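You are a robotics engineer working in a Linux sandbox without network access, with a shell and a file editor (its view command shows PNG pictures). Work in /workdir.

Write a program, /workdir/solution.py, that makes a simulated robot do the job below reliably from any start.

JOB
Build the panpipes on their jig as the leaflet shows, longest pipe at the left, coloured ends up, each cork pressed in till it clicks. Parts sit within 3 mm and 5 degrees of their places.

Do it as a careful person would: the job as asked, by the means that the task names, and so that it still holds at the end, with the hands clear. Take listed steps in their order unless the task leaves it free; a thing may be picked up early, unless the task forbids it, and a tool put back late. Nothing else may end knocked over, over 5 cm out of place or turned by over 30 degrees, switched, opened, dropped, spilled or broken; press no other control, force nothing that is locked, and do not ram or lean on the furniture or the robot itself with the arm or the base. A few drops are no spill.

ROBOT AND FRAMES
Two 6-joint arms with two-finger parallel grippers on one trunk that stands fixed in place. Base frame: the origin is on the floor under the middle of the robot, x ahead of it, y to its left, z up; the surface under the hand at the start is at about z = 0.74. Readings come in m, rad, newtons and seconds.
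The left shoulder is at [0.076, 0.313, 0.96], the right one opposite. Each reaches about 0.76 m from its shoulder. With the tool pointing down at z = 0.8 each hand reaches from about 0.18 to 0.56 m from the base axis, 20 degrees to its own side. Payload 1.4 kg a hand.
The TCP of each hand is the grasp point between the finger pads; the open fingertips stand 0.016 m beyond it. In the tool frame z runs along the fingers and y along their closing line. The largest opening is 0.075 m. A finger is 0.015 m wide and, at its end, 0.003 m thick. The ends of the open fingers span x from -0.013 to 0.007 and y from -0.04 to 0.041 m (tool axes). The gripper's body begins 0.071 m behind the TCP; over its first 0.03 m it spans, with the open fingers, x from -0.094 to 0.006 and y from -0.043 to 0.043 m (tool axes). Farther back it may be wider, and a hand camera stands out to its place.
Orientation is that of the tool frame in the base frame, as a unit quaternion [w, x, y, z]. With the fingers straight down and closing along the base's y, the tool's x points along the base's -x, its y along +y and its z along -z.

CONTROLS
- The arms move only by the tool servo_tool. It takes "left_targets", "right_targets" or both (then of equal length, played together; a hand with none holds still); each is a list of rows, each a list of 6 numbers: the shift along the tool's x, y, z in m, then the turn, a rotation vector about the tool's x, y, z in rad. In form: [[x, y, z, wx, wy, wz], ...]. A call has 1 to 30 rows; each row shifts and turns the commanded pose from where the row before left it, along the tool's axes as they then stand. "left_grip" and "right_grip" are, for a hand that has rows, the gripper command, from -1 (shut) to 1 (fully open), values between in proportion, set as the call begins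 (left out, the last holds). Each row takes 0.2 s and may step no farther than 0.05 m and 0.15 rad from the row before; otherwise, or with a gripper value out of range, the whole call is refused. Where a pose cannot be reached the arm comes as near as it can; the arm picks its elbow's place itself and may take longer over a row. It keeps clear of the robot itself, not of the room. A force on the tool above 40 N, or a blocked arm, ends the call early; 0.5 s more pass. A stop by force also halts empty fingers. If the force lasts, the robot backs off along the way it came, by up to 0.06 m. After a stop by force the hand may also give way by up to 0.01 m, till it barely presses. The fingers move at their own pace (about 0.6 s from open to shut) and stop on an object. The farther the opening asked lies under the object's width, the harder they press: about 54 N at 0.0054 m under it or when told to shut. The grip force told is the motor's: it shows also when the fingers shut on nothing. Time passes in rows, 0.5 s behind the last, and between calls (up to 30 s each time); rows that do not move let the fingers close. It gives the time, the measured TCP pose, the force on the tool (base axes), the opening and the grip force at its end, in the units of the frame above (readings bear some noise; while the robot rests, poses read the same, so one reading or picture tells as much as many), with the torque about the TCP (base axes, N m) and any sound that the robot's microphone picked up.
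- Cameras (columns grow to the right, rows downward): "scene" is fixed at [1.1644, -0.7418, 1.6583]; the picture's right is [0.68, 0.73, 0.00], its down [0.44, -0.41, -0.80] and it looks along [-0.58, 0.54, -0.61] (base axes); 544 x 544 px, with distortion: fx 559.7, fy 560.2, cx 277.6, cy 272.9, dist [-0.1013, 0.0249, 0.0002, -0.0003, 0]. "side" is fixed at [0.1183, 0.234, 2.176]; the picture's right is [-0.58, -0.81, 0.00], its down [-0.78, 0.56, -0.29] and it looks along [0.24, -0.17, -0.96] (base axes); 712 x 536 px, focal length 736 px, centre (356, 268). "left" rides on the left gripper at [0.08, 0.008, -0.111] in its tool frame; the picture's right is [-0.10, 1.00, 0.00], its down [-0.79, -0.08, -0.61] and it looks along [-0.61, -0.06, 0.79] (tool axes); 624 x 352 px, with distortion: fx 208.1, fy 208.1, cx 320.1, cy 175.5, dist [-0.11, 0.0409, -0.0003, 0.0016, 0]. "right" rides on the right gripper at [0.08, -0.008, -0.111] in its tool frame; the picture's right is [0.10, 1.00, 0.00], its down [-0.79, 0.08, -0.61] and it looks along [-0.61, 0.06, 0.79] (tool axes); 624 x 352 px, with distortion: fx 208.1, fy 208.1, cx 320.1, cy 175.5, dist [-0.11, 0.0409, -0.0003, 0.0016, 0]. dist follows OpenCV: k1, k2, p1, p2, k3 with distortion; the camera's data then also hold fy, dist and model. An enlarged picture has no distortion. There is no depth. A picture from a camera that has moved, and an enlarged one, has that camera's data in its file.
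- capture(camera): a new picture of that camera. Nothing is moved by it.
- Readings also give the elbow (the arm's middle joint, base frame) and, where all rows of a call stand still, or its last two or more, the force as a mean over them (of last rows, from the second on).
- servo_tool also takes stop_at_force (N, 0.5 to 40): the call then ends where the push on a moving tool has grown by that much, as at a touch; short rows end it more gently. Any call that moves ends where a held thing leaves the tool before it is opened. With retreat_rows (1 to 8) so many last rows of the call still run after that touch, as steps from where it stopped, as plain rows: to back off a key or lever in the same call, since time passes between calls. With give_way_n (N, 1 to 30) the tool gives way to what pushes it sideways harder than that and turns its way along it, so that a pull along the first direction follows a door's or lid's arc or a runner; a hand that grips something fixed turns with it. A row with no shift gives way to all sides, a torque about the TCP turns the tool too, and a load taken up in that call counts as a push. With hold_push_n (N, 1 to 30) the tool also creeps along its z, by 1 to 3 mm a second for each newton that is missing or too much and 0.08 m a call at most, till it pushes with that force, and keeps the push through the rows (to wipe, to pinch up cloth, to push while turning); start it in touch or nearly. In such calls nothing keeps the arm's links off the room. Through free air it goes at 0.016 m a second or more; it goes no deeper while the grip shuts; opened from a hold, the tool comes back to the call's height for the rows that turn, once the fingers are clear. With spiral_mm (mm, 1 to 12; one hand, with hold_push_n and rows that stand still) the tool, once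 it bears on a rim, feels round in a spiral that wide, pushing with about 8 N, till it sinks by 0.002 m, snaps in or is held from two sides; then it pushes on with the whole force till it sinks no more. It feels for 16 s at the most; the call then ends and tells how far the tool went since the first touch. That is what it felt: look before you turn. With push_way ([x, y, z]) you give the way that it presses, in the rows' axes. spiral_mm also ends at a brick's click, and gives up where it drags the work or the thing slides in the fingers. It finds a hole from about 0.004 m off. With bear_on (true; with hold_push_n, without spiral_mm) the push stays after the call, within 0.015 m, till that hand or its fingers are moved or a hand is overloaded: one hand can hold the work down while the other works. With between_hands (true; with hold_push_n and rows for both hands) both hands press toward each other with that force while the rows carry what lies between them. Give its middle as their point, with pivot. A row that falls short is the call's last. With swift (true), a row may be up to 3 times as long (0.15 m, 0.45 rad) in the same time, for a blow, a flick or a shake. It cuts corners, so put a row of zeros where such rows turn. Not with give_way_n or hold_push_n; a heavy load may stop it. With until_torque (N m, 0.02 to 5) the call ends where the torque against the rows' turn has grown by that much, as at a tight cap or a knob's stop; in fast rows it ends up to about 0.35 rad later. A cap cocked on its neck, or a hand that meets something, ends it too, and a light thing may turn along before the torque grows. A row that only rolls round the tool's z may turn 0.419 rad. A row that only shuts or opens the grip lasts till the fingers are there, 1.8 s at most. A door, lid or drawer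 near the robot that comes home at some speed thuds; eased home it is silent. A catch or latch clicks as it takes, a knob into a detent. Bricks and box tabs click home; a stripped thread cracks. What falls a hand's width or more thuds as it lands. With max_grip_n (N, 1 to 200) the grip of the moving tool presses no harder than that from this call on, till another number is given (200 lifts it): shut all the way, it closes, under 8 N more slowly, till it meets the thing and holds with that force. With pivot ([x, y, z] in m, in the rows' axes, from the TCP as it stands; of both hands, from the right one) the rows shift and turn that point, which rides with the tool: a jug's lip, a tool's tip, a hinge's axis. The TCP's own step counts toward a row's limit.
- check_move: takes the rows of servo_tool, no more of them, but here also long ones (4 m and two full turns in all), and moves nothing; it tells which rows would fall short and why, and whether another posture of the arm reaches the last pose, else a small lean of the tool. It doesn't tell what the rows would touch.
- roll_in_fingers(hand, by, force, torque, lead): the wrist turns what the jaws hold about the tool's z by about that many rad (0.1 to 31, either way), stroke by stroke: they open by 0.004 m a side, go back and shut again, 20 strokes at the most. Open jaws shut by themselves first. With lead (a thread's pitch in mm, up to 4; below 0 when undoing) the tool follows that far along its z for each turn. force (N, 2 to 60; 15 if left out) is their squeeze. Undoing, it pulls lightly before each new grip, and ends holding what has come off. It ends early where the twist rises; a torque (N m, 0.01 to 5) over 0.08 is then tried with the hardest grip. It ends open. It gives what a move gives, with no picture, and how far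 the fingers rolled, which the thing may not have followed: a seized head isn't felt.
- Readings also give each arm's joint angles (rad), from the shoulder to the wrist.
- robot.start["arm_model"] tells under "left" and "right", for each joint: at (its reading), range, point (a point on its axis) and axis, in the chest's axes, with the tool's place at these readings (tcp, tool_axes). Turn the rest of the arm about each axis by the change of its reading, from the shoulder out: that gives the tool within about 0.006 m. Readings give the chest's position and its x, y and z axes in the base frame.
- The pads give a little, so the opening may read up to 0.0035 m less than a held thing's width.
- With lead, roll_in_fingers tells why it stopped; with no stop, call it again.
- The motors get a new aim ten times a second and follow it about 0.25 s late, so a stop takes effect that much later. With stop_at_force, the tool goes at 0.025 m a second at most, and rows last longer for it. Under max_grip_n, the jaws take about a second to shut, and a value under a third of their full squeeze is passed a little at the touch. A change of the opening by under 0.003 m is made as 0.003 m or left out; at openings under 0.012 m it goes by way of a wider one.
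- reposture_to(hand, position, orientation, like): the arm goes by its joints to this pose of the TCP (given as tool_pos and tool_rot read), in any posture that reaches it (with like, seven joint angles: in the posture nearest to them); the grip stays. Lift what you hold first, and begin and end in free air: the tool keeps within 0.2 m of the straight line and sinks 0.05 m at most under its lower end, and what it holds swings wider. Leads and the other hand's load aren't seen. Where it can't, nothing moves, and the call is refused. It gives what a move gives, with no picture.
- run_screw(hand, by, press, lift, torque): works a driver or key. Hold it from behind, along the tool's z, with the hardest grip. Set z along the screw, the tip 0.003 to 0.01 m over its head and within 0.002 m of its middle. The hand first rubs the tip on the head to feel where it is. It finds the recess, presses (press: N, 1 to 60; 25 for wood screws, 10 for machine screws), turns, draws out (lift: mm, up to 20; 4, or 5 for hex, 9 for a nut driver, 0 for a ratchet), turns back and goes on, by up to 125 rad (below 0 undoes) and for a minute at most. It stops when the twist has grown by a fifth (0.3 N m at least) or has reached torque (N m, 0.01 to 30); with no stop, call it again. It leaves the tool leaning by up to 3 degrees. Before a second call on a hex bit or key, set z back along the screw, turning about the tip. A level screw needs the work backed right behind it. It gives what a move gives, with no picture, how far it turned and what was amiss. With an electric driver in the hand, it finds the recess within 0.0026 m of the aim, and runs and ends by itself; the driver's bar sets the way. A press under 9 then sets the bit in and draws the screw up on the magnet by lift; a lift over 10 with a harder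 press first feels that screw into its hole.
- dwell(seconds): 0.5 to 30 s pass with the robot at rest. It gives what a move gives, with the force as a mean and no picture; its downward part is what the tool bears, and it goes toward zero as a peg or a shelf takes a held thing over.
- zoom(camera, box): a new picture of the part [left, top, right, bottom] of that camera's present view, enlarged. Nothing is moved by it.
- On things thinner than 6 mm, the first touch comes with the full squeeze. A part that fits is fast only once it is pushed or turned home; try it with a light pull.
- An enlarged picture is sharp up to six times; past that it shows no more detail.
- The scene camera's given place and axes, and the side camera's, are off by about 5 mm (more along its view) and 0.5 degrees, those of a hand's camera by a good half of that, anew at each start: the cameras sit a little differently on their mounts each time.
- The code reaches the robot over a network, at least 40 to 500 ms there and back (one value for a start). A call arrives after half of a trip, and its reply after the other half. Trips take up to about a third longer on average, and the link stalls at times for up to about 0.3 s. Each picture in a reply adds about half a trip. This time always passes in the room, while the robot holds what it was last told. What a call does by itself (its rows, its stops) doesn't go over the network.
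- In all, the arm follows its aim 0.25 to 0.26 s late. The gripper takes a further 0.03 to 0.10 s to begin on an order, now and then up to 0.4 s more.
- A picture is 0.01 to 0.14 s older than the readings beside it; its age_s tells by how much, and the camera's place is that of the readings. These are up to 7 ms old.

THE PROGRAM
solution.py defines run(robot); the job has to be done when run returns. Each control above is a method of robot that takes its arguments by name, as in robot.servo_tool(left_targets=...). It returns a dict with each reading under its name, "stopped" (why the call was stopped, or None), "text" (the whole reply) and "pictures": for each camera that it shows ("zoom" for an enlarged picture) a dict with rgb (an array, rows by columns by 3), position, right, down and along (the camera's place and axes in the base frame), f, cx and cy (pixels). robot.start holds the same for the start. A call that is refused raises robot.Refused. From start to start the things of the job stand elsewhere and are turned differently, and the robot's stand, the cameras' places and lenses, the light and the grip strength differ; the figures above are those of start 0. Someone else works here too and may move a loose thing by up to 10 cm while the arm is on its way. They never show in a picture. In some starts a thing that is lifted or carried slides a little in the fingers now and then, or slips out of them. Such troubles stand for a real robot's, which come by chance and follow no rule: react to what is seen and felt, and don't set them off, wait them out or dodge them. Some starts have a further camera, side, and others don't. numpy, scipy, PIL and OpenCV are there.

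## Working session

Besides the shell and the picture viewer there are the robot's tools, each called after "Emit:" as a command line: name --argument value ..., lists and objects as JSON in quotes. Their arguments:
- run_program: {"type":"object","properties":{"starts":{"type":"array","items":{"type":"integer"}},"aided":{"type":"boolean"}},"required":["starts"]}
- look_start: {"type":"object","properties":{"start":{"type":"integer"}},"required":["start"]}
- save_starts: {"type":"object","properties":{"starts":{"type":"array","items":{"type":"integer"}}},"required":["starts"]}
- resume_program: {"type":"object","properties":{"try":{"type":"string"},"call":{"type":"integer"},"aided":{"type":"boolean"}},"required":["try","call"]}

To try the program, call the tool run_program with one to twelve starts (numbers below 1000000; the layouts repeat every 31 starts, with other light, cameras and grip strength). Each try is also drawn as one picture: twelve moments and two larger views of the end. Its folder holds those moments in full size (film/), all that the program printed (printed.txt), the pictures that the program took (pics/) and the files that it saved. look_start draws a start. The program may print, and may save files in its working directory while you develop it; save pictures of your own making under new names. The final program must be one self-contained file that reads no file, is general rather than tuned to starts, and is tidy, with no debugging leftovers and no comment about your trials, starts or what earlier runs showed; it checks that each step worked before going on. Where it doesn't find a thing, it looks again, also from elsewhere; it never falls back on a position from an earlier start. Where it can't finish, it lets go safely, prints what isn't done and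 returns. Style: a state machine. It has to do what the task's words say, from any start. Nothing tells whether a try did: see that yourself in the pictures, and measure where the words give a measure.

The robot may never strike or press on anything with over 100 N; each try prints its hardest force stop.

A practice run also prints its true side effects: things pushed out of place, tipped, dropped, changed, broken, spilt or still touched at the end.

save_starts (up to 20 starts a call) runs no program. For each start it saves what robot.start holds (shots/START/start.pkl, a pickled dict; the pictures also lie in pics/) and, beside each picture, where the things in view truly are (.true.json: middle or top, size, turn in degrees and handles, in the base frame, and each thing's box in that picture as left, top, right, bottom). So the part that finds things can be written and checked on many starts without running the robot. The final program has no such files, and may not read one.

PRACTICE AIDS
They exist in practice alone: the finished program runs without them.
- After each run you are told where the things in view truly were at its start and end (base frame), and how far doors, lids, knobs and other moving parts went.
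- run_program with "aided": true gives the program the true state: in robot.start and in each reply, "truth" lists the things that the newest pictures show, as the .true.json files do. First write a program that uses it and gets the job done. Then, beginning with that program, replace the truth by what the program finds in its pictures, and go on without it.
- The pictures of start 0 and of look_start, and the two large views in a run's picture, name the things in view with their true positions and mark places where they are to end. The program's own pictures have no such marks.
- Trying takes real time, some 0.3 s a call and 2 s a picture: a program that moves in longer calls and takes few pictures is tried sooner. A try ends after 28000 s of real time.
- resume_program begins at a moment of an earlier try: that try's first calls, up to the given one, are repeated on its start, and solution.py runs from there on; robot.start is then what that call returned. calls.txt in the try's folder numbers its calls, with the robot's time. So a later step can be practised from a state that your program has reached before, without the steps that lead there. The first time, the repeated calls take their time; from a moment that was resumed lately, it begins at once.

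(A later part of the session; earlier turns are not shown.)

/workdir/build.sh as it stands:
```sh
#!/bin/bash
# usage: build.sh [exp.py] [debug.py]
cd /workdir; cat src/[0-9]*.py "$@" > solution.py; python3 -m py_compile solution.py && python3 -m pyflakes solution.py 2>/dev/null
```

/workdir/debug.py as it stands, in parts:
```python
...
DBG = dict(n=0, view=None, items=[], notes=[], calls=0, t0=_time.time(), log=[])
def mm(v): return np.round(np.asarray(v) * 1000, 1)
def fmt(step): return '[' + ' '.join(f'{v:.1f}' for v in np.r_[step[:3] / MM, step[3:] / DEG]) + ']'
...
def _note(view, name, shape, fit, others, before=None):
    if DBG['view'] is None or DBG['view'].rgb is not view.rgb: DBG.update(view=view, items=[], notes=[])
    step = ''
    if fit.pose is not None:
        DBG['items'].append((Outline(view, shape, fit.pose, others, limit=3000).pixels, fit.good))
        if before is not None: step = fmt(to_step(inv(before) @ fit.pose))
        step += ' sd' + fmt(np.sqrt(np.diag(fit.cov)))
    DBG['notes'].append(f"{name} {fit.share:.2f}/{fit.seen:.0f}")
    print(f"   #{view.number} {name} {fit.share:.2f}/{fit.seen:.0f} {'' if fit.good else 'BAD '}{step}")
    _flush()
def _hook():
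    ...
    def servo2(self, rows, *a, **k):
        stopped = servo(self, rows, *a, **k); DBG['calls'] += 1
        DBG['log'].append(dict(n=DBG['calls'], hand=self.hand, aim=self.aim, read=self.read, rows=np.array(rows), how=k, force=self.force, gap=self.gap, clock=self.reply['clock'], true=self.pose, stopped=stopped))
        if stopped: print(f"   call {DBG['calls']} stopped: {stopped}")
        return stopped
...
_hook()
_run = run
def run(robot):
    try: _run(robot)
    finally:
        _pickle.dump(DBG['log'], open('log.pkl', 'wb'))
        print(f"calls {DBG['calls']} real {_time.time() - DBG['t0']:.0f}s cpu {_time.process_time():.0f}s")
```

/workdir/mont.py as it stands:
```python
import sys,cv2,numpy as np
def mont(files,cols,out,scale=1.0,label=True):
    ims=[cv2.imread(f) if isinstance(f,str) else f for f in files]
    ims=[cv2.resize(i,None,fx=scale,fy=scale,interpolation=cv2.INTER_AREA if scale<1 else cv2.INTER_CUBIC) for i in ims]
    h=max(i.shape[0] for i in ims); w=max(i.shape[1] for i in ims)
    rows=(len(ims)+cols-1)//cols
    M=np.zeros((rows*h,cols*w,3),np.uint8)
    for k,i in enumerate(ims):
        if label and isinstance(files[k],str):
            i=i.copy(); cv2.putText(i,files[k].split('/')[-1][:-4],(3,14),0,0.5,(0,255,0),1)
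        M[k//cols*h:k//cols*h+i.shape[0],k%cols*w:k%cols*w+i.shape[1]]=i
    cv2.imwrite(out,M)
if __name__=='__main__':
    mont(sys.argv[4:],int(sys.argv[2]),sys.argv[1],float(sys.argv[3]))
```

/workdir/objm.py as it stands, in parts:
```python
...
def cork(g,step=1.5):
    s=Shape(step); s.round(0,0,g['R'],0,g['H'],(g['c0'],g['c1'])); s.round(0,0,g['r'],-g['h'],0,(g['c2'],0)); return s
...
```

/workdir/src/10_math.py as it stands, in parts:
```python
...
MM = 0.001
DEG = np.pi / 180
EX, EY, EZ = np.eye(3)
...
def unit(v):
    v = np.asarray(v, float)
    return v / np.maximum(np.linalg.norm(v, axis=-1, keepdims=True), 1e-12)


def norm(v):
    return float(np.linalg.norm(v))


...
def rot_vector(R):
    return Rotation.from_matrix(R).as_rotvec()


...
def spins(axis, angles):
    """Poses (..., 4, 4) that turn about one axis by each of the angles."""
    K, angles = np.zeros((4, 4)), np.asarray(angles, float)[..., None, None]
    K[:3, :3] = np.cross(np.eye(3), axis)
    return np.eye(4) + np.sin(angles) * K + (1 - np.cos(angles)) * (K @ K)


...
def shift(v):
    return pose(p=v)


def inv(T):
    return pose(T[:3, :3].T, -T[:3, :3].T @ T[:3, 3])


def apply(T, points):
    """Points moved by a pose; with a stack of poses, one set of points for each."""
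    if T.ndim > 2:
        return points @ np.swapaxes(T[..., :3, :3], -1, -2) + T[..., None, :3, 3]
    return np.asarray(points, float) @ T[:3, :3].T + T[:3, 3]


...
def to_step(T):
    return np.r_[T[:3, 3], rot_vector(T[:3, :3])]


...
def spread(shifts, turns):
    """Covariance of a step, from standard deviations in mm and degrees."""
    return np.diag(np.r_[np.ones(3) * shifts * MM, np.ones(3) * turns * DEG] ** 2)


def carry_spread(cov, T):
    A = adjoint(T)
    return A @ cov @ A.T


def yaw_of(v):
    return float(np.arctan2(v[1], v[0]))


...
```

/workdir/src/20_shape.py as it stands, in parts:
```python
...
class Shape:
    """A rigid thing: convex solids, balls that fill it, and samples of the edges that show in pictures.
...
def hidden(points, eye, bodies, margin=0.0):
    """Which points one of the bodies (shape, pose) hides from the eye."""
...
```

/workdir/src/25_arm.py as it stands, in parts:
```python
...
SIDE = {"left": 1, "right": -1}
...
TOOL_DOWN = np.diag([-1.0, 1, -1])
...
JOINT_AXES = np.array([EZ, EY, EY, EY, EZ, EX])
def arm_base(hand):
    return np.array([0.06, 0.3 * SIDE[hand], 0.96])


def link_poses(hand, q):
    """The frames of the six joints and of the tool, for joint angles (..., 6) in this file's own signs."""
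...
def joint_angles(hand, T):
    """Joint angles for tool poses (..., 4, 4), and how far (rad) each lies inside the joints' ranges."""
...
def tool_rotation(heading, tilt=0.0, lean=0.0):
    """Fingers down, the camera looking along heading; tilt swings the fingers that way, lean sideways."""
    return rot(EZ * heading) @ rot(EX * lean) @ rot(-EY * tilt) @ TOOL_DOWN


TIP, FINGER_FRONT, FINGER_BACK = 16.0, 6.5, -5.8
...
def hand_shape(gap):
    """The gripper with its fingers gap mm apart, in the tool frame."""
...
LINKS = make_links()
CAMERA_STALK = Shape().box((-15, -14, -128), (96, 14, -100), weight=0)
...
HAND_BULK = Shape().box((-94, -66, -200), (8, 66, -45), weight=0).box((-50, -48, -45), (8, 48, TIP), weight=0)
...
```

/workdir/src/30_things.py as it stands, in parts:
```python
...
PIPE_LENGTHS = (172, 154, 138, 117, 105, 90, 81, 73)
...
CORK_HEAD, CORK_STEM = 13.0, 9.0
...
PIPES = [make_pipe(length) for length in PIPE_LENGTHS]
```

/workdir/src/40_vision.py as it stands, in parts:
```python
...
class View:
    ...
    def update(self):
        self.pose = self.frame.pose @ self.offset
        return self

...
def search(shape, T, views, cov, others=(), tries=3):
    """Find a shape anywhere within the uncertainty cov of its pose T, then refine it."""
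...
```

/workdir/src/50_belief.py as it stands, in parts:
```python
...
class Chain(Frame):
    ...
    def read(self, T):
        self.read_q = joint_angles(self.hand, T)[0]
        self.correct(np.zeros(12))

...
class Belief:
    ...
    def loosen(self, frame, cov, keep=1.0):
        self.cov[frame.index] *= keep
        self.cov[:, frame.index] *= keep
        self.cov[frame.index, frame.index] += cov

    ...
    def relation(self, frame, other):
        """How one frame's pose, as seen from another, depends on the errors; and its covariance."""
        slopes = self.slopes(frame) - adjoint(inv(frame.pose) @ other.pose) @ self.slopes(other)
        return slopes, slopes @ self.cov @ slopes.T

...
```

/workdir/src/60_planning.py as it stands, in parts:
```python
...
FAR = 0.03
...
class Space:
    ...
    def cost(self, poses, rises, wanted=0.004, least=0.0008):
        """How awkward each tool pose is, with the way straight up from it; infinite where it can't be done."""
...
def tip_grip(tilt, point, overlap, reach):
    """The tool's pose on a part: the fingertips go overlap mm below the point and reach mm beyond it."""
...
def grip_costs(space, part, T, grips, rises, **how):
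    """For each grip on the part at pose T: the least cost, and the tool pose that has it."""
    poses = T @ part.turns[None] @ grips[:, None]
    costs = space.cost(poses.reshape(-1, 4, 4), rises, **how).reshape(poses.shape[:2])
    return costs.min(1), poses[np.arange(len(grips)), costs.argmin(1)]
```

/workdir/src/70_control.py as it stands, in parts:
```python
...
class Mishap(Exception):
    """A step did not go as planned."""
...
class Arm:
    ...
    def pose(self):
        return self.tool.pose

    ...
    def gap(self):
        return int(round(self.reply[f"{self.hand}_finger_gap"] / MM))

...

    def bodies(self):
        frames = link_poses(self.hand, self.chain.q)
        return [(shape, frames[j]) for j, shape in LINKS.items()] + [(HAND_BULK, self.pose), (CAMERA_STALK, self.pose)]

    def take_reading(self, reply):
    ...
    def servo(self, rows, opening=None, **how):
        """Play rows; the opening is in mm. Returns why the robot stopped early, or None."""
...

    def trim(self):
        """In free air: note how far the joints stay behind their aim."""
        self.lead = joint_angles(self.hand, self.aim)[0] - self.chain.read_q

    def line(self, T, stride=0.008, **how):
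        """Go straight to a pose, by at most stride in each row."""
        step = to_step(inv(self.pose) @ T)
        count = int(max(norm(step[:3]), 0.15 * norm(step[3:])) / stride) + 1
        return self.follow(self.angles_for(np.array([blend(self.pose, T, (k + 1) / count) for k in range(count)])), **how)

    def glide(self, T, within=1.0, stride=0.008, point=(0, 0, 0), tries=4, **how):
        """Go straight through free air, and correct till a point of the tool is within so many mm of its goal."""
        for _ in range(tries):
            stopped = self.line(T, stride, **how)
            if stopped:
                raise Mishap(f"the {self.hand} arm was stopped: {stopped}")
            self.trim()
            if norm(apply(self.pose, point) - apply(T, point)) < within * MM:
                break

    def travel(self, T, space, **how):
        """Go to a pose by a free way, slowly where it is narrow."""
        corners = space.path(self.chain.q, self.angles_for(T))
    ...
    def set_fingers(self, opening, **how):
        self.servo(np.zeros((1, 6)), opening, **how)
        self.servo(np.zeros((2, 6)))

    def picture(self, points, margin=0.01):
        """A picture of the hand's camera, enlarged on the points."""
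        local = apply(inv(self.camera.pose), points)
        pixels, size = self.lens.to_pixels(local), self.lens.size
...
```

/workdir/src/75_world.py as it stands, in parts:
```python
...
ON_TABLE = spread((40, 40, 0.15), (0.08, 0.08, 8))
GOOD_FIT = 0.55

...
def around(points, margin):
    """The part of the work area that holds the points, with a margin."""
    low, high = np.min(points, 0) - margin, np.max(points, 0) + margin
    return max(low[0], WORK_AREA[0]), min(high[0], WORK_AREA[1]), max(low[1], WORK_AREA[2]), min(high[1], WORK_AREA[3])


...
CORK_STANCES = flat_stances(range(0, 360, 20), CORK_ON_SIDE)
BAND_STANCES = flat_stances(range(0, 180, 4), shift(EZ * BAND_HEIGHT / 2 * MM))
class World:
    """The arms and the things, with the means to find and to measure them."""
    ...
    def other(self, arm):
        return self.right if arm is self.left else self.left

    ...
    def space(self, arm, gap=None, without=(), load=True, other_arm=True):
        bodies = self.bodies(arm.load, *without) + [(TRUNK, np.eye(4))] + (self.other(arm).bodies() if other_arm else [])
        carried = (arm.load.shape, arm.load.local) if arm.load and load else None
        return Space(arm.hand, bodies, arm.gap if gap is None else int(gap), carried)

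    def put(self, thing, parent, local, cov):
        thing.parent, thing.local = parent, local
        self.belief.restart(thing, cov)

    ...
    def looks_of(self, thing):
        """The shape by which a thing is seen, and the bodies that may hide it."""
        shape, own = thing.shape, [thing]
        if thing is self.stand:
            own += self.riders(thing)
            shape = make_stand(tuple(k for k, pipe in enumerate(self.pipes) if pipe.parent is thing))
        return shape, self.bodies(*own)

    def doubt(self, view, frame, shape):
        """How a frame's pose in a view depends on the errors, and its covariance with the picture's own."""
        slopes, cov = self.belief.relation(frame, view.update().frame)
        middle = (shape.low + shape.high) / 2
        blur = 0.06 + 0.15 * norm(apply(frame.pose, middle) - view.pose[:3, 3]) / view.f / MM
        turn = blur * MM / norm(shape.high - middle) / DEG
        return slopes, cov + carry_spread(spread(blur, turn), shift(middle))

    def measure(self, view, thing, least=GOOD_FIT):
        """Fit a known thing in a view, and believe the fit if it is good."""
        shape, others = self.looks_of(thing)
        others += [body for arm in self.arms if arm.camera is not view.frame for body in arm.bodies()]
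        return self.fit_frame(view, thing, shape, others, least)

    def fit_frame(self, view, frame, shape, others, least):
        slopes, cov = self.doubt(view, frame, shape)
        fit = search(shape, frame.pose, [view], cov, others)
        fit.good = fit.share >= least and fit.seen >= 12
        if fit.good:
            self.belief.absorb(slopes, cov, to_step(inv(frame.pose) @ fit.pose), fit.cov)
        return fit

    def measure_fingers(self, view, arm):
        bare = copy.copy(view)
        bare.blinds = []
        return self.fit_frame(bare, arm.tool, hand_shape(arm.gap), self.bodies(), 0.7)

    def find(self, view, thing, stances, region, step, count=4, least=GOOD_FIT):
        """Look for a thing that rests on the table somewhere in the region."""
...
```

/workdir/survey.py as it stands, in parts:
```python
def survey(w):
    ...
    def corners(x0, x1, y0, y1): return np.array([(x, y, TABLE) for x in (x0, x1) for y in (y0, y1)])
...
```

```bash
cd /workdir; python3 - <<'EOF'
p='src/70_control.py'; s=open(p).read()
s=s.replace('''    def trim(self):
        """In free air: note how far the joints stay behind their aim."""
        self.lead = joint_angles(self.hand, self.aim)[0] - self.chain.read_q
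''','''    def trim(self, gain=1.0):
        """In free air: note how far the joints stay behind their aim."""
        self.lead += gain * (joint_angles(self.hand, self.aim)[0] - self.chain.read_q - self.lead)
''')
s=s.replace('''        for _ in range(tries):
            stopped = self.line(T, stride, **how)
            if stopped:
                raise Mishap(f"the {self.hand} arm was stopped: {stopped}")
            self.trim()
            if norm(apply(self.pose, point) - apply(T, point)) < within * MM:
                break
''','''        for _ in range(tries):
            far = norm(T[:3, 3] - self.pose[:3, 3]) > 8 * MM
            stopped = self.line(T, stride, **how)
            if stopped:
                raise Mishap(f"the {self.hand} arm was stopped: {stopped}")
            self.trim(0.8 if far else 0.55)
            miss = (apply(self.pose, point) - apply(T, point)) * (1, 1, 0.6)
            if np.linalg.norm(miss, axis=-1).max() < within * MM:
                break
''')
s=s.replace('''        self.servo(np.zeros((1, 6)), opening, **how)
        self.servo(np.zeros((2, 6)))
''','''        self.servo(np.zeros((1, 6)), opening, **how)
        self.servo(np.zeros((2, 6)))

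    def fingertips(self):
        return apply(self.pose, np.array([(x, e * (self.gap / 2 + 3), z) for e in (-1, 1) for x, z in ((6, TIP), (-16, 2))]) * MM)
''')
open(p,'w').write(s)

p='src/75_world.py'; s=open(p).read()
s=s.replace('''    def measure(self, view, thing, least=GOOD_FIT):
        """Fit a known thing in a view, and believe the fit if it is good."""
        shape, others = self.looks_of(thing)
        others += [body for arm in self.arms if arm.camera is not view.frame for body in arm.bodies()]
        return self.fit_frame(view, thing, shape, others, least)

    def fit_frame(self, view, frame, shape, others, least):
        slopes, cov = self.doubt(view, frame, shape)
        fit = search(shape, frame.pose, [view], cov, others)
        fit.good = fit.share >= least and fit.seen >= 12
        if fit.good:
''','''    def arms_in(self, view):
        return [body for arm in self.arms if arm.camera is not view.frame for body in arm.bodies(fine=True)]

    def measure(self, view, thing, slack=None, least=GOOD_FIT):
        """Fit a known thing in a view, and believe the fit if it is good. It may have moved by slack."""
        shape, others = self.looks_of(thing)
        return self.fit_frame(view, thing, shape, others + self.arms_in(view), least, slack)

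    def fit_frame(self, view, frame, shape, others, least, slack=None):
        slopes, cov = self.doubt(view, frame, shape)
        fit = search(shape, frame.pose, [view], cov, others)
        if slack is not None and fit.share < 0.93:
            moved = search(shape, frame.pose, [view], cov + slack, others)
            if moved.share > max(least, fit.share + 0.04) and moved.seen >= ENOUGH_SEEN:
                fit, cov = moved, cov + slack
                self.belief.loosen(frame, slack)
        fit.good = fit.share >= least and fit.seen >= ENOUGH_SEEN
        if fit.good:
''')
s=s.replace("fit.seen >= 12","fit.seen >= ENOUGH_SEEN").replace("GOOD_FIT = 0.55","GOOD_FIT, ENOUGH_SEEN = 0.55, 15")
s+='''
    def vantage(self, arm, points, subjects=(), distance=0.2, across=None):
        """A free pose from which the arm's camera sees the points; if given, across the line of sight from there."""
        rng, count = np.random.default_rng(2), 2500
        target = points.mean(0)
        heading = yaw_of(target - arm_base(arm.hand)) + rng.uniform(-110, 110, count) * DEG
        dip, off, roll = (rng.uniform(low, high, count) * DEG for low, high in ((12, 80), (8, 20), (-50, 50)))
        away = distance * rng.uniform(0.9, 2.0, count)
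        sight = spins(EZ, heading) @ spins(EY, dip)
        poses = sight @ spins(EX, roll) @ spins(EY, off - np.pi / 2) @ pose(TOOL_DOWN)
        eyes = target - away[:, None] * sight[:, :3, 0]
        poses[:, :3, 3] = eyes - poses[:, :3, :3] @ arm.camera.local[:3, 3]
        costs = self.space(arm).cost(poses, (0,), wanted=FAR, least=0.018) + 3 * away / distance
        if across is not None:
            costs += 8 * (sight[:, :3, 0] @ unit(target - across)) ** 2
        others = self.bodies(*subjects) + self.other(arm).bodies(fine=True)
        best = [k for k in np.argsort(costs)[:120] if np.isfinite(costs[k])]
        if not best:
            raise Mishap(f"the {arm.hand} arm finds no place to look from")
        return poses[min(best, key=lambda k: costs[k] + 8 * hidden(points, eyes[k], others, 2 * MM).mean())]
'''
open(p,'w').write(s)
p='src/70_control.py'; s=open(p).read()
s=s.replace('''    def bodies(self):
        frames = link_poses(self.hand, self.chain.q)
        return [(shape, frames[j]) for j, shape in LINKS.items()] + [(HAND_BULK, self.pose), (CAMERA_STALK, self.pose)]
''','''    def bodies(self, fine=False):
        frames = link_poses(self.hand, self.chain.q)
        hand = hand_shape(self.gap) if fine else HAND_BULK
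        return [(shape, frames[j]) for j, shape in LINKS.items()] + [(hand, self.pose), (CAMERA_STALK, self.pose)]
''')
open(p,'w').write(s)
p='debug.py'; s=open(p).read()
s=s.replace("def mm(v)","""_log = open('log.txt', 'w')
def print(*a):
    _log.write(' '.join(str(x) for x in a) + '\\n'); _log.flush()
def mm(v)""")
s=s.replace("        print(f\"calls","        __import__('builtins').print(f\"calls")
s=s.replace("        if stopped: print(","        if self.reply.get('sound') or 'click' in self.reply['text'] or 'thud' in self.reply['text']: print('   call', DBG['calls'], 'SOUND', [l for l in self.reply['text'].splitlines() if 'click' in l or 'thud' in l], [k for k in self.reply if 'left' not in k and 'right' not in k])\n        if stopped: print(")
s=s.replace("print(f\"   #{view.number} {name}","if name != 'fingers' or not fit.good: print(f\"   #{view.number} {name}")
open(p,'w').write(s)
EOF
cat > skills.py <<'EOF'


def raised(T, height):
    return shift(EZ * height) @ T


def plan(w, part, seat, arms=None):
    best = (np.inf,)
    for arm in arms or w.arms:
        a, A = grip_costs(w.space(arm, part.width + 9, [part], other_arm=False), part, part.pose, part.grips, (0, 0.02, 0.045))
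        b, B = grip_costs(w.space(arm, part.width + 5, [part], other_arm=False), part, seat, part.grips, (0, part.entry / 2, part.entry + 0.02))
        c = a + b + part.prices
        k = c.argmin()
        if c[k] < best[0]: best = (c[k], arm, inv(part.pose) @ A[k], k, B[k])
    if len(best) > 1: print('plan', part.name, best[0], best[1].hand, 'grip', best[3], 'tool z', (part.pose @ best[2])[:3, 2], '>', best[4][:3, 2])
    return best


def park(w, arm):
    T = pose(tool_rotation(SIDE[arm.hand] * 20 * DEG, 15 * DEG), (0.25, 0.42 * SIDE[arm.hand], 1.02))
    if norm(arm.pose[:3, 3] - T[:3, 3]) > 0.03: arm.travel(T, w.space(arm))


def slide_slack(part, size=1.0):
    return carry_spread(spread(np.array((3, 0.4, 3)) * size, np.array((1, 4, 1)) * size), inv(part.local))


def pick(w, arm, part, hold, force=30):
    opening = part.width + 9
    park(w, w.other(arm))
    arm.travel(raised(part.pose @ hold, 0.04), w.space(arm, max(opening, arm.gap)), opening=opening, max_grip_n=200)
    for height in (0.022, 0.008):
        view = arm.picture(np.vstack([part.corners(), arm.fingertips()]), 0.02)
        w.measure_fingers(view, arm)
        if part.parent: w.measure(view, part.parent)
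        if not w.measure(view, part).good:
            arm.travel(w.vantage(arm, part.corners(), [part], 0.3), w.space(arm))
            view = arm.picture(part.corners(), 0.12)
            region = around([part.middle], 0.13); part.local = None
            w.find(view, part, BAND_STANCES if part.width > 20 else CORK_STANCES, region, 0.004)
            return False
        arm.glide(raised(part.pose @ hold, height), 0.8, 0.006)
    arm.glide(part.pose @ hold, 0.8, 0.004)
    print('  at grip: err', fmt(to_step(inv(part.pose @ hold) @ arm.pose)), 'force', arm.force)
    before = arm.pose
    arm.set_fingers(0, max_grip_n=force)
    print('  shut: gap', arm.reply[arm.hand + '_finger_gap'], 'grip', arm.reply[arm.hand + '_finger_force'], 'moved', fmt(to_step(inv(before) @ arm.pose)), 'force', arm.force)
    assert arm.gap > 10
    local = inv(arm.pose) @ part.pose
    w.put(part, arm.tool, local, carry_spread(spread((0.8, 0.6, 0.8), (0.7, 1.5, 1.0)), inv(local)))
    arm.load = part
    start = arm.pose
    for h in (0.25, 0.5, 1.0):
        arm.glide(raised(start, h * 0.045), 1.5, 0.006, tries=1)
    view = arm.picture(np.vstack([part.corners(), arm.fingertips()]))
    w.measure_fingers(view, arm)
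    w.measure(view, part, slide_slack(part))
    print('  in hand: moved by', fmt(to_step(part.local @ inv(local))))
    return True


class Placing:
    def __init__(self, w, arm, part, base, seat):
        self.w, self.arm, self.part, self.base = w, arm, part, base
        poses = base.pose @ seat @ part.turns @ inv(part.local)
        costs = w.space(arm, part.width + 5, load=False, other_arm=False).cost(poses, (0, part.entry / 2, part.entry + 0.02), least=-0.002)
        self.seat = seat @ part.turns[costs.argmin()]
        self.marks = np.array([[0, -0.085, -0.008], [0, 0.085, -0.008]]) if part.width > 20 else np.array([[0, 0, part.shape.low[2]]])
        self.other = w.other(arm)

    def goal(self, h):
        return raised(self.base.pose @ self.seat, h) @ inv(self.part.local)

    def error(self):
        return apply(self.part.pose, self.marks) - apply(self.base.pose @ self.seat, self.marks)

    def zone(self):
        box = np.array(list(itertools.product((-0.012, 0.012), (-0.012, 0.012), (-0.012, 0.012))))
        return (apply(self.part.pose, self.marks)[:, None] + box).reshape(-1, 3)

    def arrive(self, hover):
        w, arm = self.w, self.arm
        arm.travel(self.goal(self.part.entry + hover), w.space(arm))
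        self.other.travel(w.vantage(self.other, self.zone(), [self.part, self.base, w.jig], 0.2, arm.camera.pose[:3, 3]), w.space(self.other))
        print('  observer at', mm(self.other.camera.pose[:3, 3]), 'own', mm(arm.camera.pose[:3, 3]))

    def look(self, slack=False):
        w, part = self.w, self.part
        w.belief.loosen(part, carry_spread(spread(0.1, 0.1), inv(part.local)))
        for arm in (self.arm, self.other):
            small = part in w.corks
            view = arm.picture(np.vstack([self.zone()] + ([part.corners()] if arm is self.arm else [])), 0.015 if small else 0.03)
            for thing in [w.jig] + [p for p in w.pipes if p.placed and part not in w.pipes]:
                w.measure(view, thing)
            w.measure(view, part, slide_slack(part) if slack else None)
            print('  part vs seat', mm(self.error()).ravel(), 'turn', rot_vector((inv(self.base.pose @ self.seat) @ part.pose)[:3, :3]) / DEG, 'sd', fmt(np.sqrt(np.diag(w.belief.relation(part, self.base)[1]))))

    def glide(self, h, within=0.6):
        self.arm.glide(self.goal(h), within, 0.004, point=apply(self.part.local, self.marks), tries=5)

    def lower(self, h):
        stopped = self.arm.line(self.goal(h), 0.002)
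        e = self.error() - EZ * h
        print(f'  down to {h * 1000:.1f}: err', mm(e).ravel(), 'force', self.arm.force, stopped or '')
        return e[:, 2].max()

    def release(self):
        w, arm, part = self.w, self.arm, self.part
        before = arm.pose
        arm.set_fingers(part.width + 6, max_grip_n=200)
        print('  opened: gap', arm.gap, 'moved', fmt(to_step(inv(before) @ arm.pose)), 'force', arm.force)
        arm.load = None
        w.put(part, self.base, self.seat, spread(0.4, 0.4)); part.placed = True
        arm.glide(raised(arm.pose, 0.03), 3, tries=1)
        for a in (arm, self.other):
            view = a.picture(np.vstack([self.zone(), part.corners()]), 0.02)
            w.measure(view, w.jig)
            w.measure(view, part, spread((1, 1, 3), (1, 1, 0.5)))
        print('  released: vs seat', fmt(to_step(inv(self.seat) @ part.local)))
EOF
cat > exp.py <<'EOF'


def fetch(w, part, seat):
    while True:
        best = plan(w, part, seat)
        if pick(w, best[1], part, best[2]): return best[1]


def run(robot):
    w = World(robot)
    survey(w)
    for part in [w.plain] + [w.pipes[k] for k in (3, 2, 1)]:
        arm = fetch(w, part, w.jig.pose @ part.seat)
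        p = Placing(w, arm, part, w.jig, part.seat)
        p.arrive(0.012); p.look(True)
        if part is w.plain:
            p.glide(0.008); p.look(); p.glide(0.0055, 0.5)
            for h in (3.5, 2, 0.5, -1, -2.5): p.lower(h * MM)
        else:
            p.glide(part.entry + 0.004); p.look(); p.glide(part.entry + 0.002)
            for h in (30, 28, 26, 22, 12, 1):
                assert p.lower(h * MM) < 0.005
        p.look(); p.release()
    for k in (1, 2, 3):
        pipe = w.pipes[k]; seat = shift(EZ * PIPE_LENGTHS[k] * MM)
        part = min((c for c in w.corks if c.known and not c.placed), key=lambda c: plan(w, c, pipe.pose @ seat)[0])
        arm = fetch(w, part, pipe.pose @ seat)
        p = Placing(w, arm, part, pipe, seat)
        p.arrive(0.01); p.look(True)
        p.glide(part.entry + 0.003); p.look(); p.glide(part.entry + 0.0015, 0.5)
        for h in (9, 7.5, 6, 4, 2, 0, -2): p.lower(h * MM)
        p.look()
        if p.error()[0, 2] < 0.007:
            for force in (8, 16, 24, 30):
                arm.servo(np.zeros((8, 6)), hold_push_n=force, push_way=list(arm.read[:3, :3].T @ -EZ))
                print('  push', force, mm(p.error()), arm.force)
                if 'click' in arm.reply['text']: break
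            print(arm.reply['text'])
            p.look()
        arm.line(p.goal(0), 0.003); p.release()
    park(w, arm)
EOF
./build.sh survey.py skills.py exp.py debug.py
```

```text
(no output)
```

Emit:
run_program --starts '[0]'

```text
start 0: the program crashed; ended at 390 s after 235 calls; force stops 0; side effects: pp pipe1 is still touched; pp pipe2 is still touched; picture: runs/013_start0/film.png
truly, at the start (base frame, m): plain band middle [0.327, 0.029, 0.748], turned 47.0 degrees; strap band middle [0.598, 0.108, 0.748], turned -131.0 degrees; cane pipe middle [0.612, 0.31, 0.838], turned -98.0 degrees; cane pipe middle [0.605, 0.258, 0.829], turned -98.0 degrees; cane pipe middle [0.619, 0.361, 0.821], turned -98.0 degrees; cane pipe middle [0.568, 0.369, 0.81], turned -98.0 degrees; cane pipe middle [0.554, 0.266, 0.804], turned -98.0 degrees; cane pipe middle [0.509, 0.324, 0.797], turned -98.0 degrees; cane pipe middle [0.502, 0.273, 0.792], turned -98.0 degrees; cane pipe middle [0.516, 0.376, 0.788], turned -98.0 degrees; tuning cork middle [0.45, -0.077, 0.749], turned 116.0 degrees; tuning cork middle [0.443, -0.16, 0.76], turned -90.0 degrees; tuning cork middle [0.439, -0.252, 0.749], turned 9.0 degrees; tuning cork middle [0.504, -0.071, 0.749], turned 151.0 degrees; tuning cork middle [0.477, -0.263, 0.749], turned 122.0 degrees; tuning cork middle [0.635, -0.143, 0.749], turned -48.0 degrees
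truly, at the end (base frame, m): plain band middle [0.46, 0.079, 0.778], turned -90.0 degrees; strap band middle [0.598, 0.108, 0.748], turned -131.0 degrees; cane pipe middle [0.612, 0.31, 0.838], turned -98.0 degrees; cane pipe middle [0.462, 0.133, 0.837], turned 173.0 degrees; cane pipe middle [0.462, 0.11, 0.829], turned 169.0 degrees; cane pipe middle [0.46, 0.091, 0.819], turned 0.0 degrees; cane pipe middle [0.554, 0.265, 0.804], turned -98.0 degrees; cane pipe middle [0.509, 0.324, 0.797], turned -98.0 degrees; cane pipe middle [0.502, 0.273, 0.792], turned -98.0 degrees; cane pipe middle [0.516, 0.376, 0.788], turned -98.0 degrees; tuning cork middle [0.45, -0.077, 0.749], turned 116.0 degrees; tuning cork middle [0.443, -0.16, 0.76], turned -90.0 degrees; tuning cork middle [0.439, -0.252, 0.749], turned 9.0 degrees; tuning cork middle [0.504, -0.071, 0.749], turned 151.0 degrees; tuning cork middle [0.464, 0.134, 0.916], turned -97.0 degrees; tuning cork middle [0.635, -0.143, 0.749], turned -48.0 degrees
calls 234 real 419s cpu 34s
Traceback (most recent call last):
  File "solution.py", line 1579, in run
    try: _run(robot)
         ~~~~^^^^^^^
  File "solution.py", line 1523, in run
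    arm.line(p.goal(0), 0.003); p.release()
                                ~~~~~~~~~^^
  File "solution.py", line 1478, in release
    arm.glide(raised(arm.pose, 0.03), 3, tries=1)
    ~~~~~~~~~^^^^^^^^^^^^^^^^^^^^^^^^^^^^^^^^^^^^
  File "solution.py", line 1138, in glide
    stopped = self.line(T, stride, **how)
  File "solution.py", line 1132, in line
    return self.follow(self.angles_for(np.array([blend(self.pose, T, (k + 1) / count) for k in range(count)])), **how)
           ~~~~~~~~~~~^^^^^^^^^^^^^^^^^^^^^^^^^^^^^^^^^^^^^^^^^^^^^^^^^^^^^^^^^^^^^^^^^^^^^^^^^^^^^^^^^^^^^^^^^^^^^^^^
  File "solution.py", line 1119, in follow
    stopped = self.servo(chunk, **how)
  File "solution.py", line 1570, in servo2
    stopped = servo(self, rows, *a, **k); DBG['calls'] += 1
  File "solution.py", line 1106, in servo
    self.take_reading(self.robot.servo_tool(**{f"{self.hand}_targets": np.asarray(rows).tolist()}, **how))
                      ~~~~~~~~~~~~~~~~~~~~~^^^^^^^^^^^^^^^^^^^^^^^^^^^^^^^^^^^^^^^^^^^^^^^^^^^^^^^^^^^^^^
Refused: row 1 steps farther than a row can; nothing moved
```

```bash
cd /workdir; sed -n '/^plan plain/,$p' runs/013_start0/log.txt | grep -v '^   #.*/[0-9]* \[' | grep -v '^plan cork' | cut -c1-170 | awk 'NR<=32 || /cork/ {p=(/cork/?1:p)} NR<=32 || p || /released|BAD/' | head -120
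```

```text
plan plain band 0.1739722981811202 left grip 24 tool z [ 0.18  0.19 -0.97] > [-0.   -0.26 -0.97]
  at grip: err [-0.5 0.2 -0.5 -0.1 -0.1 0.0] force [-0.2  0.3  3.2]
  shut: gap 0.0259 grip 31.4 moved [0.4 -0.2 0.0 0.1 0.0 -0.1] force [0.  0.9 4.6]
  in hand: moved by [-1.0 0.1 -0.9 0.2 0.5 -0.3]
  observer at [236.6 -42.5 868. ] own [463.4 188.3 909.3]
  part vs seat [-1.1 -0.2 31.1 -2.2 -0.2 32.2] turn [0.35 0.64 0.39] sd [0.3 0.3 0.5 0.2 0.4 0.1]
  part vs seat [-0.9  0.1 31.4 -1.9  0.1 33. ] turn [0.54 0.72 0.34] sd [0.2 0.2 0.2 0.1 0.3 0.1]
  part vs seat [-0.9 -1.2  7.7 -0.6 -1.2  8.5] turn [ 0.26  0.25 -0.12] sd [0.2 0.2 0.3 0.2 0.3 0.1]
  part vs seat [-0.8 -1.4  7.9 -0.4 -1.4  8.2] turn [ 0.1   0.22 -0.14] sd [0.2 0.2 0.2 0.1 0.2 0.1]
  down to 3.5: err [-1.   0.1  0.2 -0.9  0.1  0.3] force [ 2.  -1.1 -1. ] 
  down to 2.0: err [-0.5 -0.1  1.7 -0.3 -0.1  1.4] force [ 0.2 -0.5  0. ] 
  down to 0.5: err [-0.  -0.2  2.1  0.  -0.2  1.8] force [-2.   1.   0.1] 
  down to -1.0: err [ 0.1 -0.2  2.7  0.1 -0.2  2.4] force [-3.4  2.4  0.4] 
  down to -2.5: err [ 0.2 -0.6  3.4  0.5 -0.6  2.9] force [ 1.8 -0.6  4.4] 
  part vs seat [-0.1 -0.4  1.1  0.3 -0.4  0.7] turn [-0.13 -0.21 -0.14] sd [0.2 0.2 0.3 0.2 0.2 0.1]
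  part vs seat [ 0.2 -0.7  1.7  0.5 -0.7  0.3] turn [-0.46 -0.31 -0.12] sd [0.2 0.2 0.2 0.1 0.2 0.1]
  opened: gap 33 moved [-0.2 0.1 -0.7 -0.0 -0.0 0.0] force [1.5 0.8 0.9]
  released: vs seat [0.2 -0.3 -0.1 0.1 0.0 -0.3]
plan pipe 4 0.17345583037234896 left grip 7 tool z [ 0.14 -0.22 -0.97] > [-0.04 -0.26 -0.97]
  at grip: err [-0.4 -0.3 0.1 -0.2 -0.1 -0.1] force [-4.  -1.2 -0.2]
  shut: gap 0.017 grip 25.6 moved [0.5 0.0 0.4 0.1 0.1 0.0] force [ 0.1 -0.2  0.8]
  in hand: moved by [-0.9 -0.2 0.4 -0.2 -0.1 0.3]
  observer at [ 356.6 -191.2  894.4] own [ 493.6  118.5 1043.2]
  part vs seat [-2.2 -1.1 39.5] turn [0.17 0.73 0.4 ] sd [0.2 0.2 0.5 0.2 0.2 0.9]
  part vs seat [-2.1 -1.  40.3] turn [0.02 0.68 0.42] sd [0.2 0.2 0.2 0.2 0.2 0.9]
  part vs seat [ 1.5 -0.4 34.2] turn [-0.16 -0.16 -0.03] sd [0.2 0.2 0.3 0.2 0.1 0.9]
  part vs seat [ 1.6 -0.3 34.8] turn [-0.23 -0.21 -0.01] sd [0.2 0.2 0.2 0.2 0.1 0.9]
  down to 30.0: err [ 0.  -0.4  0.6] force [-1.5  1.9 -0.3] 
  down to 28.0: err [ 0.2 -1.6  1.6] force [-0.2 -0.4  1.2] 
  down to 26.0: err [-0.4 -0.7  1.1] force [ 1.6 -0.6  0.9] 
  down to 22.0: err [-0.1  0.1  1.2] force [0.  0.3 0.2] 
  down to 12.0: err [ 0.3 -0.1  2.7] force [0.3 0.8 1.1] 
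  released: vs seat [0.1 0.2 0.1 0.4 0.0 -0.0]
  released: vs seat [0.0 -0.1 0.3 -0.5 0.1 -0.0]
  released: vs seat [-0.1 0.1 0.5 -0.5 0.1 -0.0]
   #208 jig 0.00/0 BAD [0.0 0.0 0.0 0.0 0.0 0.0] sd[1.9 1.6 1.2 0.3 0.4 0.4]
   #208 pipe 4 0.00/0 BAD [0.0 0.0 0.0 0.0 0.0 0.0] sd[0.8 0.5 0.3 0.2 0.3 0.5]
   #209 jig 0.00/0 BAD [0.0 0.0 0.0 0.0 0.0 0.0] sd[2.2 2.3 2.0 0.4 0.4 0.3]
   #209 pipe 4 0.00/0 BAD [0.0 0.0 0.0 0.0 0.0 0.0] sd[0.5 0.9 0.4 0.2 0.2 0.5]
   #213 jig 0.00/0 BAD [0.0 0.0 0.0 0.0 0.0 0.0] sd[0.9 0.9 0.5 0.2 0.2 0.3]
   #213 pipe 4 0.00/0 BAD [0.0 0.0 0.0 0.0 0.0 0.0] sd[0.8 0.5 0.3 0.2 0.3 0.5]
   #214 jig 0.00/0 BAD [0.0 0.0 0.0 0.0 0.0 0.0] sd[0.8 0.4 0.3 0.2 0.2 0.3]
   #214 pipe 4 0.00/0 BAD [0.0 0.0 0.0 0.0 0.0 0.0] sd[0.4 0.7 0.3 0.2 0.2 0.5]
   #214 cork 0.46/52 BAD [-0.1 -0.0 -0.1 0.1 -0.0 0.0] sd[0.1 0.4 0.2 0.4 0.3 0.9]
  part vs seat [-1.   1.1 13.1] turn [-0.04  0.22  0.23] sd [0.4 0.2 0.1 0.3 0.3 0.9]
  down to 9.0: err [ 0.3 -0.1  1.9] force [-3.  -2.   0.6] 
  down to 7.5: err [ 0.9 -0.2  1.1] force [-0.9 -0.8  1.1] 
  down to 6.0: err [ 0.8 -0.3  0.6] force [-0.2  0.1  0.7] 
  down to 4.0: err [-0.  -1.  -0.4] force [1.1 0.8 0.2] 
  down to 2.0: err [ 0.5 -1.   0.3] force [ 0.7 -0.6  0.8] 
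  down to 0.0: err [ 0.9 -0.3  1.3] force [0.8 0.6 0.1] 
  down to -2.0: err [ 1.4 -0.1  3. ] force [-2.6 -1.3  1.5] 
   #224 jig 0.00/0 BAD [0.0 0.0 0.0 0.0 0.0 0.0] sd[1.0 1.1 0.6 0.3 0.3 0.4]
   #224 pipe 4 0.00/0 BAD [0.0 0.0 0.0 0.0 0.0 0.0] sd[0.8 0.5 0.3 0.2 0.3 0.5]
  part vs seat [0.6 1.3 1.6] turn [0.27 0.22 0.19] sd [0.5 0.2 0.2 0.3 0.4 0.9]
   #225 jig 0.00/0 BAD [0.0 0.0 0.0 0.0 0.0 0.0] sd[0.7 0.3 0.3 0.1 0.2 0.3]
  part vs seat [0.6 0.5 1.3] turn [0.31 0.05 0.17] sd [0.1 0.1 0.1 0.3 0.3 0.9]
  push 8 [[ 2.   5.3 -0.4]] [-1.3 -1.   7.1]
  push 16 [[ 0.9  9.1 -4. ]] [-4.3 -5.7 15. ]
  push 24 [[-0.9 11.1 -9.1]] [ -4.2 -12.9  21.9]
  push 30 [[ -2.1  11.6 -18.2]] [ -7.9 -16.   29.1]
clock: 383.9
left_tool_pos: [0.3703, 0.133, 1.0147]
left_tool_rot: [0.461, -0.135, 0.874, -0.08]
left_ft_force: [1.3, -0.7, 1.1]
left_mean force: [1.14, -0.7, 0.76]
left_ft_torque: [-0.01, 0.03, -0.02]
left_finger_gap: 0.0242
left_finger_force: 0.1
left_joint angles: [0.653, -0.309, 0.0, 2.204, 0.377, 2.082, 0.716]
left_elbow: [0.012, 0.3371, 1.2112]
right_tool_pos: [0.4534, 0.1282, 0.9117]
right_tool_rot: [-0.498, 0.585, -0.438, -0.467]
right_ft_force: [-7.9, -16.0, 29.1]
right_mean force: [-6.35, -13.94, 26.62]
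right_ft_torque: [0.07, 0.58, -0.11]
right_finger_gap: 0.018
right_finger_force: 33.0
right_joint angles: [0.581, 0.833, 0.0, 1.667, -0.778, 0.475, -0.311]
right_elbow: [0.24, -0.1821, 1.1379]
right joints allow a turn about the tool's z of: [2.443, -1.571]
chest position: [-0.0005, -0.0004, 0.96]
chest axes: [[1.0, 0.0, 0.0006], [0.0, 1.0, 0.0006], [-0.0006, -0.0006, 1.0]]
   #230 jig 0.00/0 BAD [0.0 0.0 0.0 0.0 0.0 0.0] sd[1.3 1.3 1.0 0.3 0.3 0.3]
   #230 pipe 2 0.18/33 BAD [0.4 -3.6 -0.5 -0.2 -0.0 0.0] sd[1.1 0.7 0.5 0.3 0.3 0.5]
   #230 pipe 3 0.36/34 BAD [-1.2 -1.1 -3.6 -0.6 -0.0 0.0] sd[0.9 0.5 0.3 0.2 0.3 0.5]
   #230 pipe 4 0.30/46 BAD [1.1 1.0 -0.3 0.1 -0.0 -0.1] sd[0.7 0.4 0.2 0.2 0.3 0.5]
   #230 cork 0.00/0 BAD [0.0 0.0 0.0 0.0 0.0 0.0] sd[0.3 0.2 0.2 0.4 0.4 0.8]
  part vs seat [ -2.1  11.6 -18.2] turn [ 7.56 10.51  6.59] sd [0.9 0.9 1.0 0.4 0.4 0.9]
   #231 jig 0.00/0 BAD [0.0 0.0 0.0 0.0 0.0 0.0] sd[0.6 0.3 0.2 0.1 0.2 0.3]
   #231 pipe 2 0.03/31 BAD [-0.0 0.0 -0.0 -0.0 0.0 0.0] sd[0.2 0.5 0.2 0.2 0.1 0.5]
   #231 cork 0.24/26 BAD [4.5 -0.8 -0.5 -0.1 -0.4 0.1] sd[0.1 0.8 0.6 0.5 0.5 0.9]
  part vs seat [ -2.2  11.6 -18.2] turn [ 7.57 10.5   6.58] sd [0.9 0.9 1.0 0.4 0.4 0.9]
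  opened: gap 24 moved [51.2 -3.3 -5.3 5.1 9.1 6.7] force [0.4 0.1 1. ]
```

```bash
cd /workdir; python3 mont.py v/a.png 3 0.85 runs/013_start0/o0{208,209,214,224,225,230,231}.jpg runs/013_start0/o01{96,97,98,99}.jpg 2>/dev/null || python3 mont.py v/a.png 3 0.85 runs/013_start0/o0{208,209,214,225,230,231}.jpg; grep -n -i "click\|sound" runs/013_start0/log.txt | head; grep -n "plan cork" runs/013_start0/log.txt | tail -2
```

```text
203:plan cork 2.4127259988849707 right grip 1 tool z [ 0.47 -0.16 -0.87] > [-0.3   0.81 -0.5 ]
204:plan cork 1.0509503091360324 right grip 12 tool z [-0.14  0.22 -0.97] > [ 0.16  0.95 -0.26]
```

View /workdir/v/a.png

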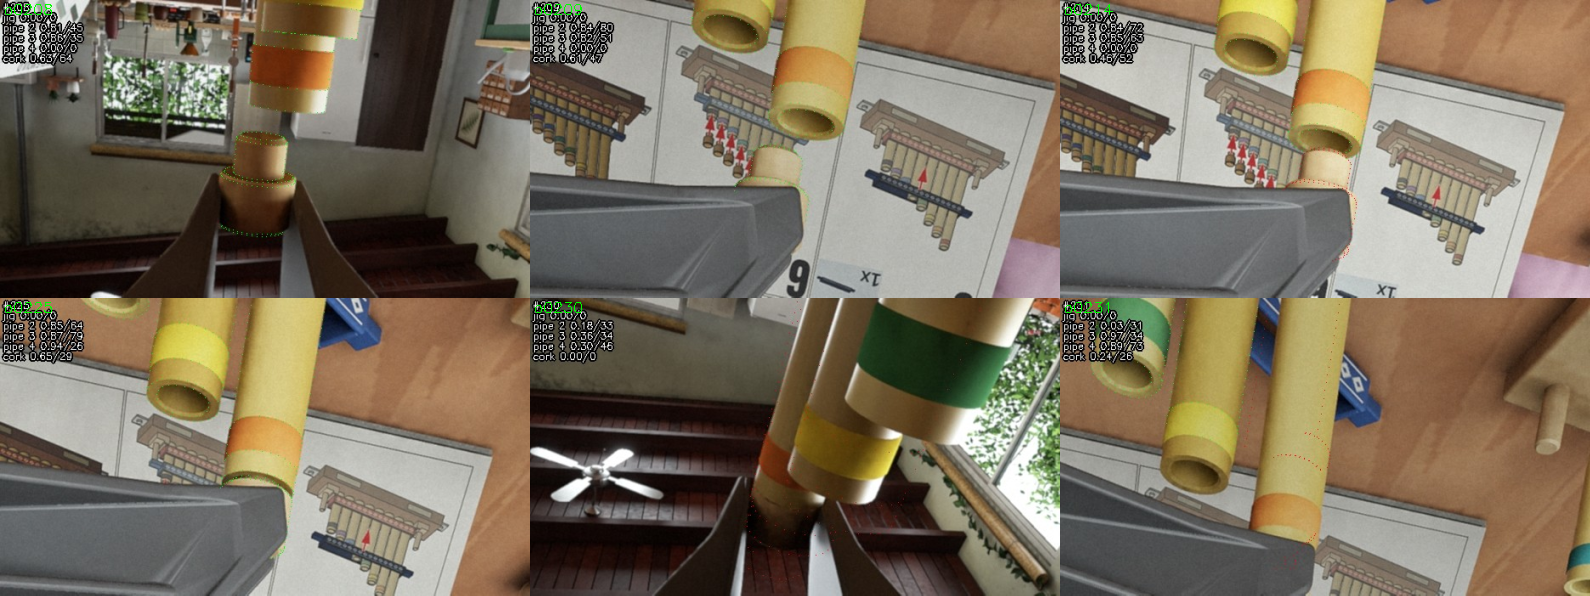

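```bash
cd /workdir; python3 - <<'EOF'
p='debug.py'; s=open(p).read()
s=s.replace("_run = run\n","""def _shapes():
    named = {k: v for k, v in globals().items() if isinstance(v, Shape)}
    named.update({f'pipe{k}': v for k, v in enumerate(PIPES)})
    return named
def checkpoint(obj, robot, tag=''):
    ids = {id(v): k for k, v in _shapes().items()}
    class P(_pickle.Pickler):
        def persistent_id(self, o):
            if o is robot: return ('robot', '')
            if isinstance(o, type) and globals().get(o.__name__) is o and o.__module__ == Shape.__module__: return ('class', o.__name__)
            if id(o) in ids: return ('shape', ids[id(o)])
    with open(f"ck{DBG['calls']:04d}.pkl", 'wb') as f: P(f).dump((obj, DBG['calls'], tag))
    print('checkpoint', DBG['calls'], tag)
def restore(path, robot):
    class U(_pickle.Unpickler):
        def persistent_load(self, k): return robot if k[0] == 'robot' else globals()[k[1]] if k[0] == 'class' else _shapes()[k[1]]
    obj, DBG['calls'], tag = U(open(path, 'rb')).load()
    return obj, tag
_run = run
""")
s=s.replace("how=k, force=self.force,","how=k, force=self.force, torque=np.array(self.reply[self.hand + '_ft_torque']), joints=self.reply[self.hand + '_joint angles'],")
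s=s.replace("        if self.reply.get('sound') or 'click' in self.reply['text'] or 'thud' in self.reply['text']: print('   call', DBG['calls'], 'SOUND', [l for l in self.reply['text'].splitlines() if 'click' in l or 'thud' in l], [k for k in self.reply if 'left' not in k and 'right' not in k])\n",
"        odd = [l for l in self.reply['text'].splitlines() if not l.startswith(('clock', 'left', 'right', 'chest'))]\n        if odd: print('   call', DBG['calls'], 'TEXT', odd, [k for k in self.reply if not k.startswith(('clock', 'left', 'right', 'chest'))])\n")
s=s.replace("if name != 'fingers' or not fit.good: print(","if fit.seen > 0 and (name != 'fingers' or not fit.good): print(")
open(p,'w').write(s)
EOF
cat > exp.py <<'EOF'


def fetch(w, part, seat):
    while True:
        best = plan(w, part, seat)
        if pick(w, best[1], part, best[2]): return best[1]


def press_pose(w, cork):
    best = (np.inf,)
    for arm in w.arms:
        H, TT, LL = np.meshgrid(np.arange(-180, 180, 10), np.arange(-10, 41, 5), np.arange(-20, 21, 10))
        poses = np.array([spins(EZ, h * DEG) @ spins(EX, l * DEG) @ tip_grip(t, (0, 0, 0), 0, 6) for h, t, l in zip(H.ravel(), TT.ravel(), LL.ravel())])
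        low = apply(poses, np.array([[FINGER_FRONT, 0, TIP], [FINGER_BACK, 0, TIP], [0.35, 0, TIP]]) * MM)
        touch = low[np.arange(len(low)), np.where(TT.ravel() == 0, 2, low[:, :2, 2].argmin(1))]
        top = apply(cork.pose, EZ * CORK_HEAD * MM)
        poses[:, :3, 3] += top - touch
        cost = w.space(arm, 0, [cork], other_arm=False).cost(poses, (0, 0.02))
        F = link_poses(arm.hand, joint_angles(arm.hand, poses)[0])
        lever = np.array([np.cross(top - F[j][:, :3, 3], EZ)[:, None] @ (F[j][:, :3, :3] @ JOINT_AXES[j])[..., None] for j in (3, 4, 5)])[..., 0, 0].T
        cost = cost + np.linalg.norm(lever, axis=1) / 0.02
        k = cost.argmin()
        print('press option', arm.hand, cost[k], H.ravel()[k], TT.ravel()[k], LL.ravel()[k], 'levers', mm(lever[k]))
        if cost[k] < best[0]: best = (cost[k], arm, inv(cork.pose) @ poses[k])
    return best[1:]


def run(robot):
    w = World(robot)
    survey(w)
    for part in [w.plain] + [w.pipes[k] for k in (3, 1)]:
        arm = fetch(w, part, w.jig.pose @ part.seat)
        p = Placing(w, arm, part, w.jig, part.seat)
        p.arrive(0.012); p.look(True)
        if part is w.plain:
            p.glide(0.008); p.look(); p.glide(0.0055, 0.5)
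            for h in (3.5, 2, 0.5, -1, -2.5): p.lower(h * MM)
        else:
            p.glide(part.entry + 0.004); p.look(); p.glide(part.entry + 0.002)
            for h in (30, 28, 26, 22, 12, 1):
                assert p.lower(h * MM) < 0.005
        p.release()
        checkpoint(w, robot)
    for k in (1, 3):
        pipe = w.pipes[k]; seat = shift(EZ * PIPE_LENGTHS[k] * MM)
        part = min((c for c in w.corks if c.known and not c.placed), key=lambda c: plan(w, c, pipe.pose @ seat)[0])
        arm = fetch(w, part, pipe.pose @ seat)
        p = Placing(w, arm, part, pipe, seat)
        p.arrive(0.01); p.look(True)
        p.glide(part.entry + 0.003); p.look(); p.glide(part.entry + 0.0015, 0.5)
        for h in (9, 7.5, 6, 4, 2): p.lower(h * MM)
        p.release()
        checkpoint(w, robot)
        arm, hold = press_pose(w, part)
        park(w, w.other(arm))
        arm.travel(raised(part.pose @ hold, 0.015), w.space(arm), opening=0)
        view = arm.picture(np.vstack([part.corners(), pipe.corners()]))
        w.measure(view, w.jig); w.measure(view, pipe); w.measure(view, part)
        arm.glide(raised(part.pose @ hold, 0.003))
        for h in np.arange(0, -24, -1.5):
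            arm.line(raised(part.pose @ hold, h * MM), 0.002)
            print('  press', h, mm(arm.pose[:3, 3] - (part.pose @ hold)[:3, 3]), 'force', arm.force)
            if arm.force[2] > 31: break
        arm.line(raised(part.pose @ hold, 0.02), 0.005)
        view = arm.picture(np.vstack([part.corners(), pipe.corners()]))
        w.measure(view, w.jig); w.measure(view, pipe, spread(0.5, (1, 1, 0.01))); w.measure(view, part, spread((0.3, 0.3, 2), (1, 1, 0.01)))
    park(w, arm)
EOF
./build.sh survey.py skills.py exp.py debug.py
```

```text
(no output)
```

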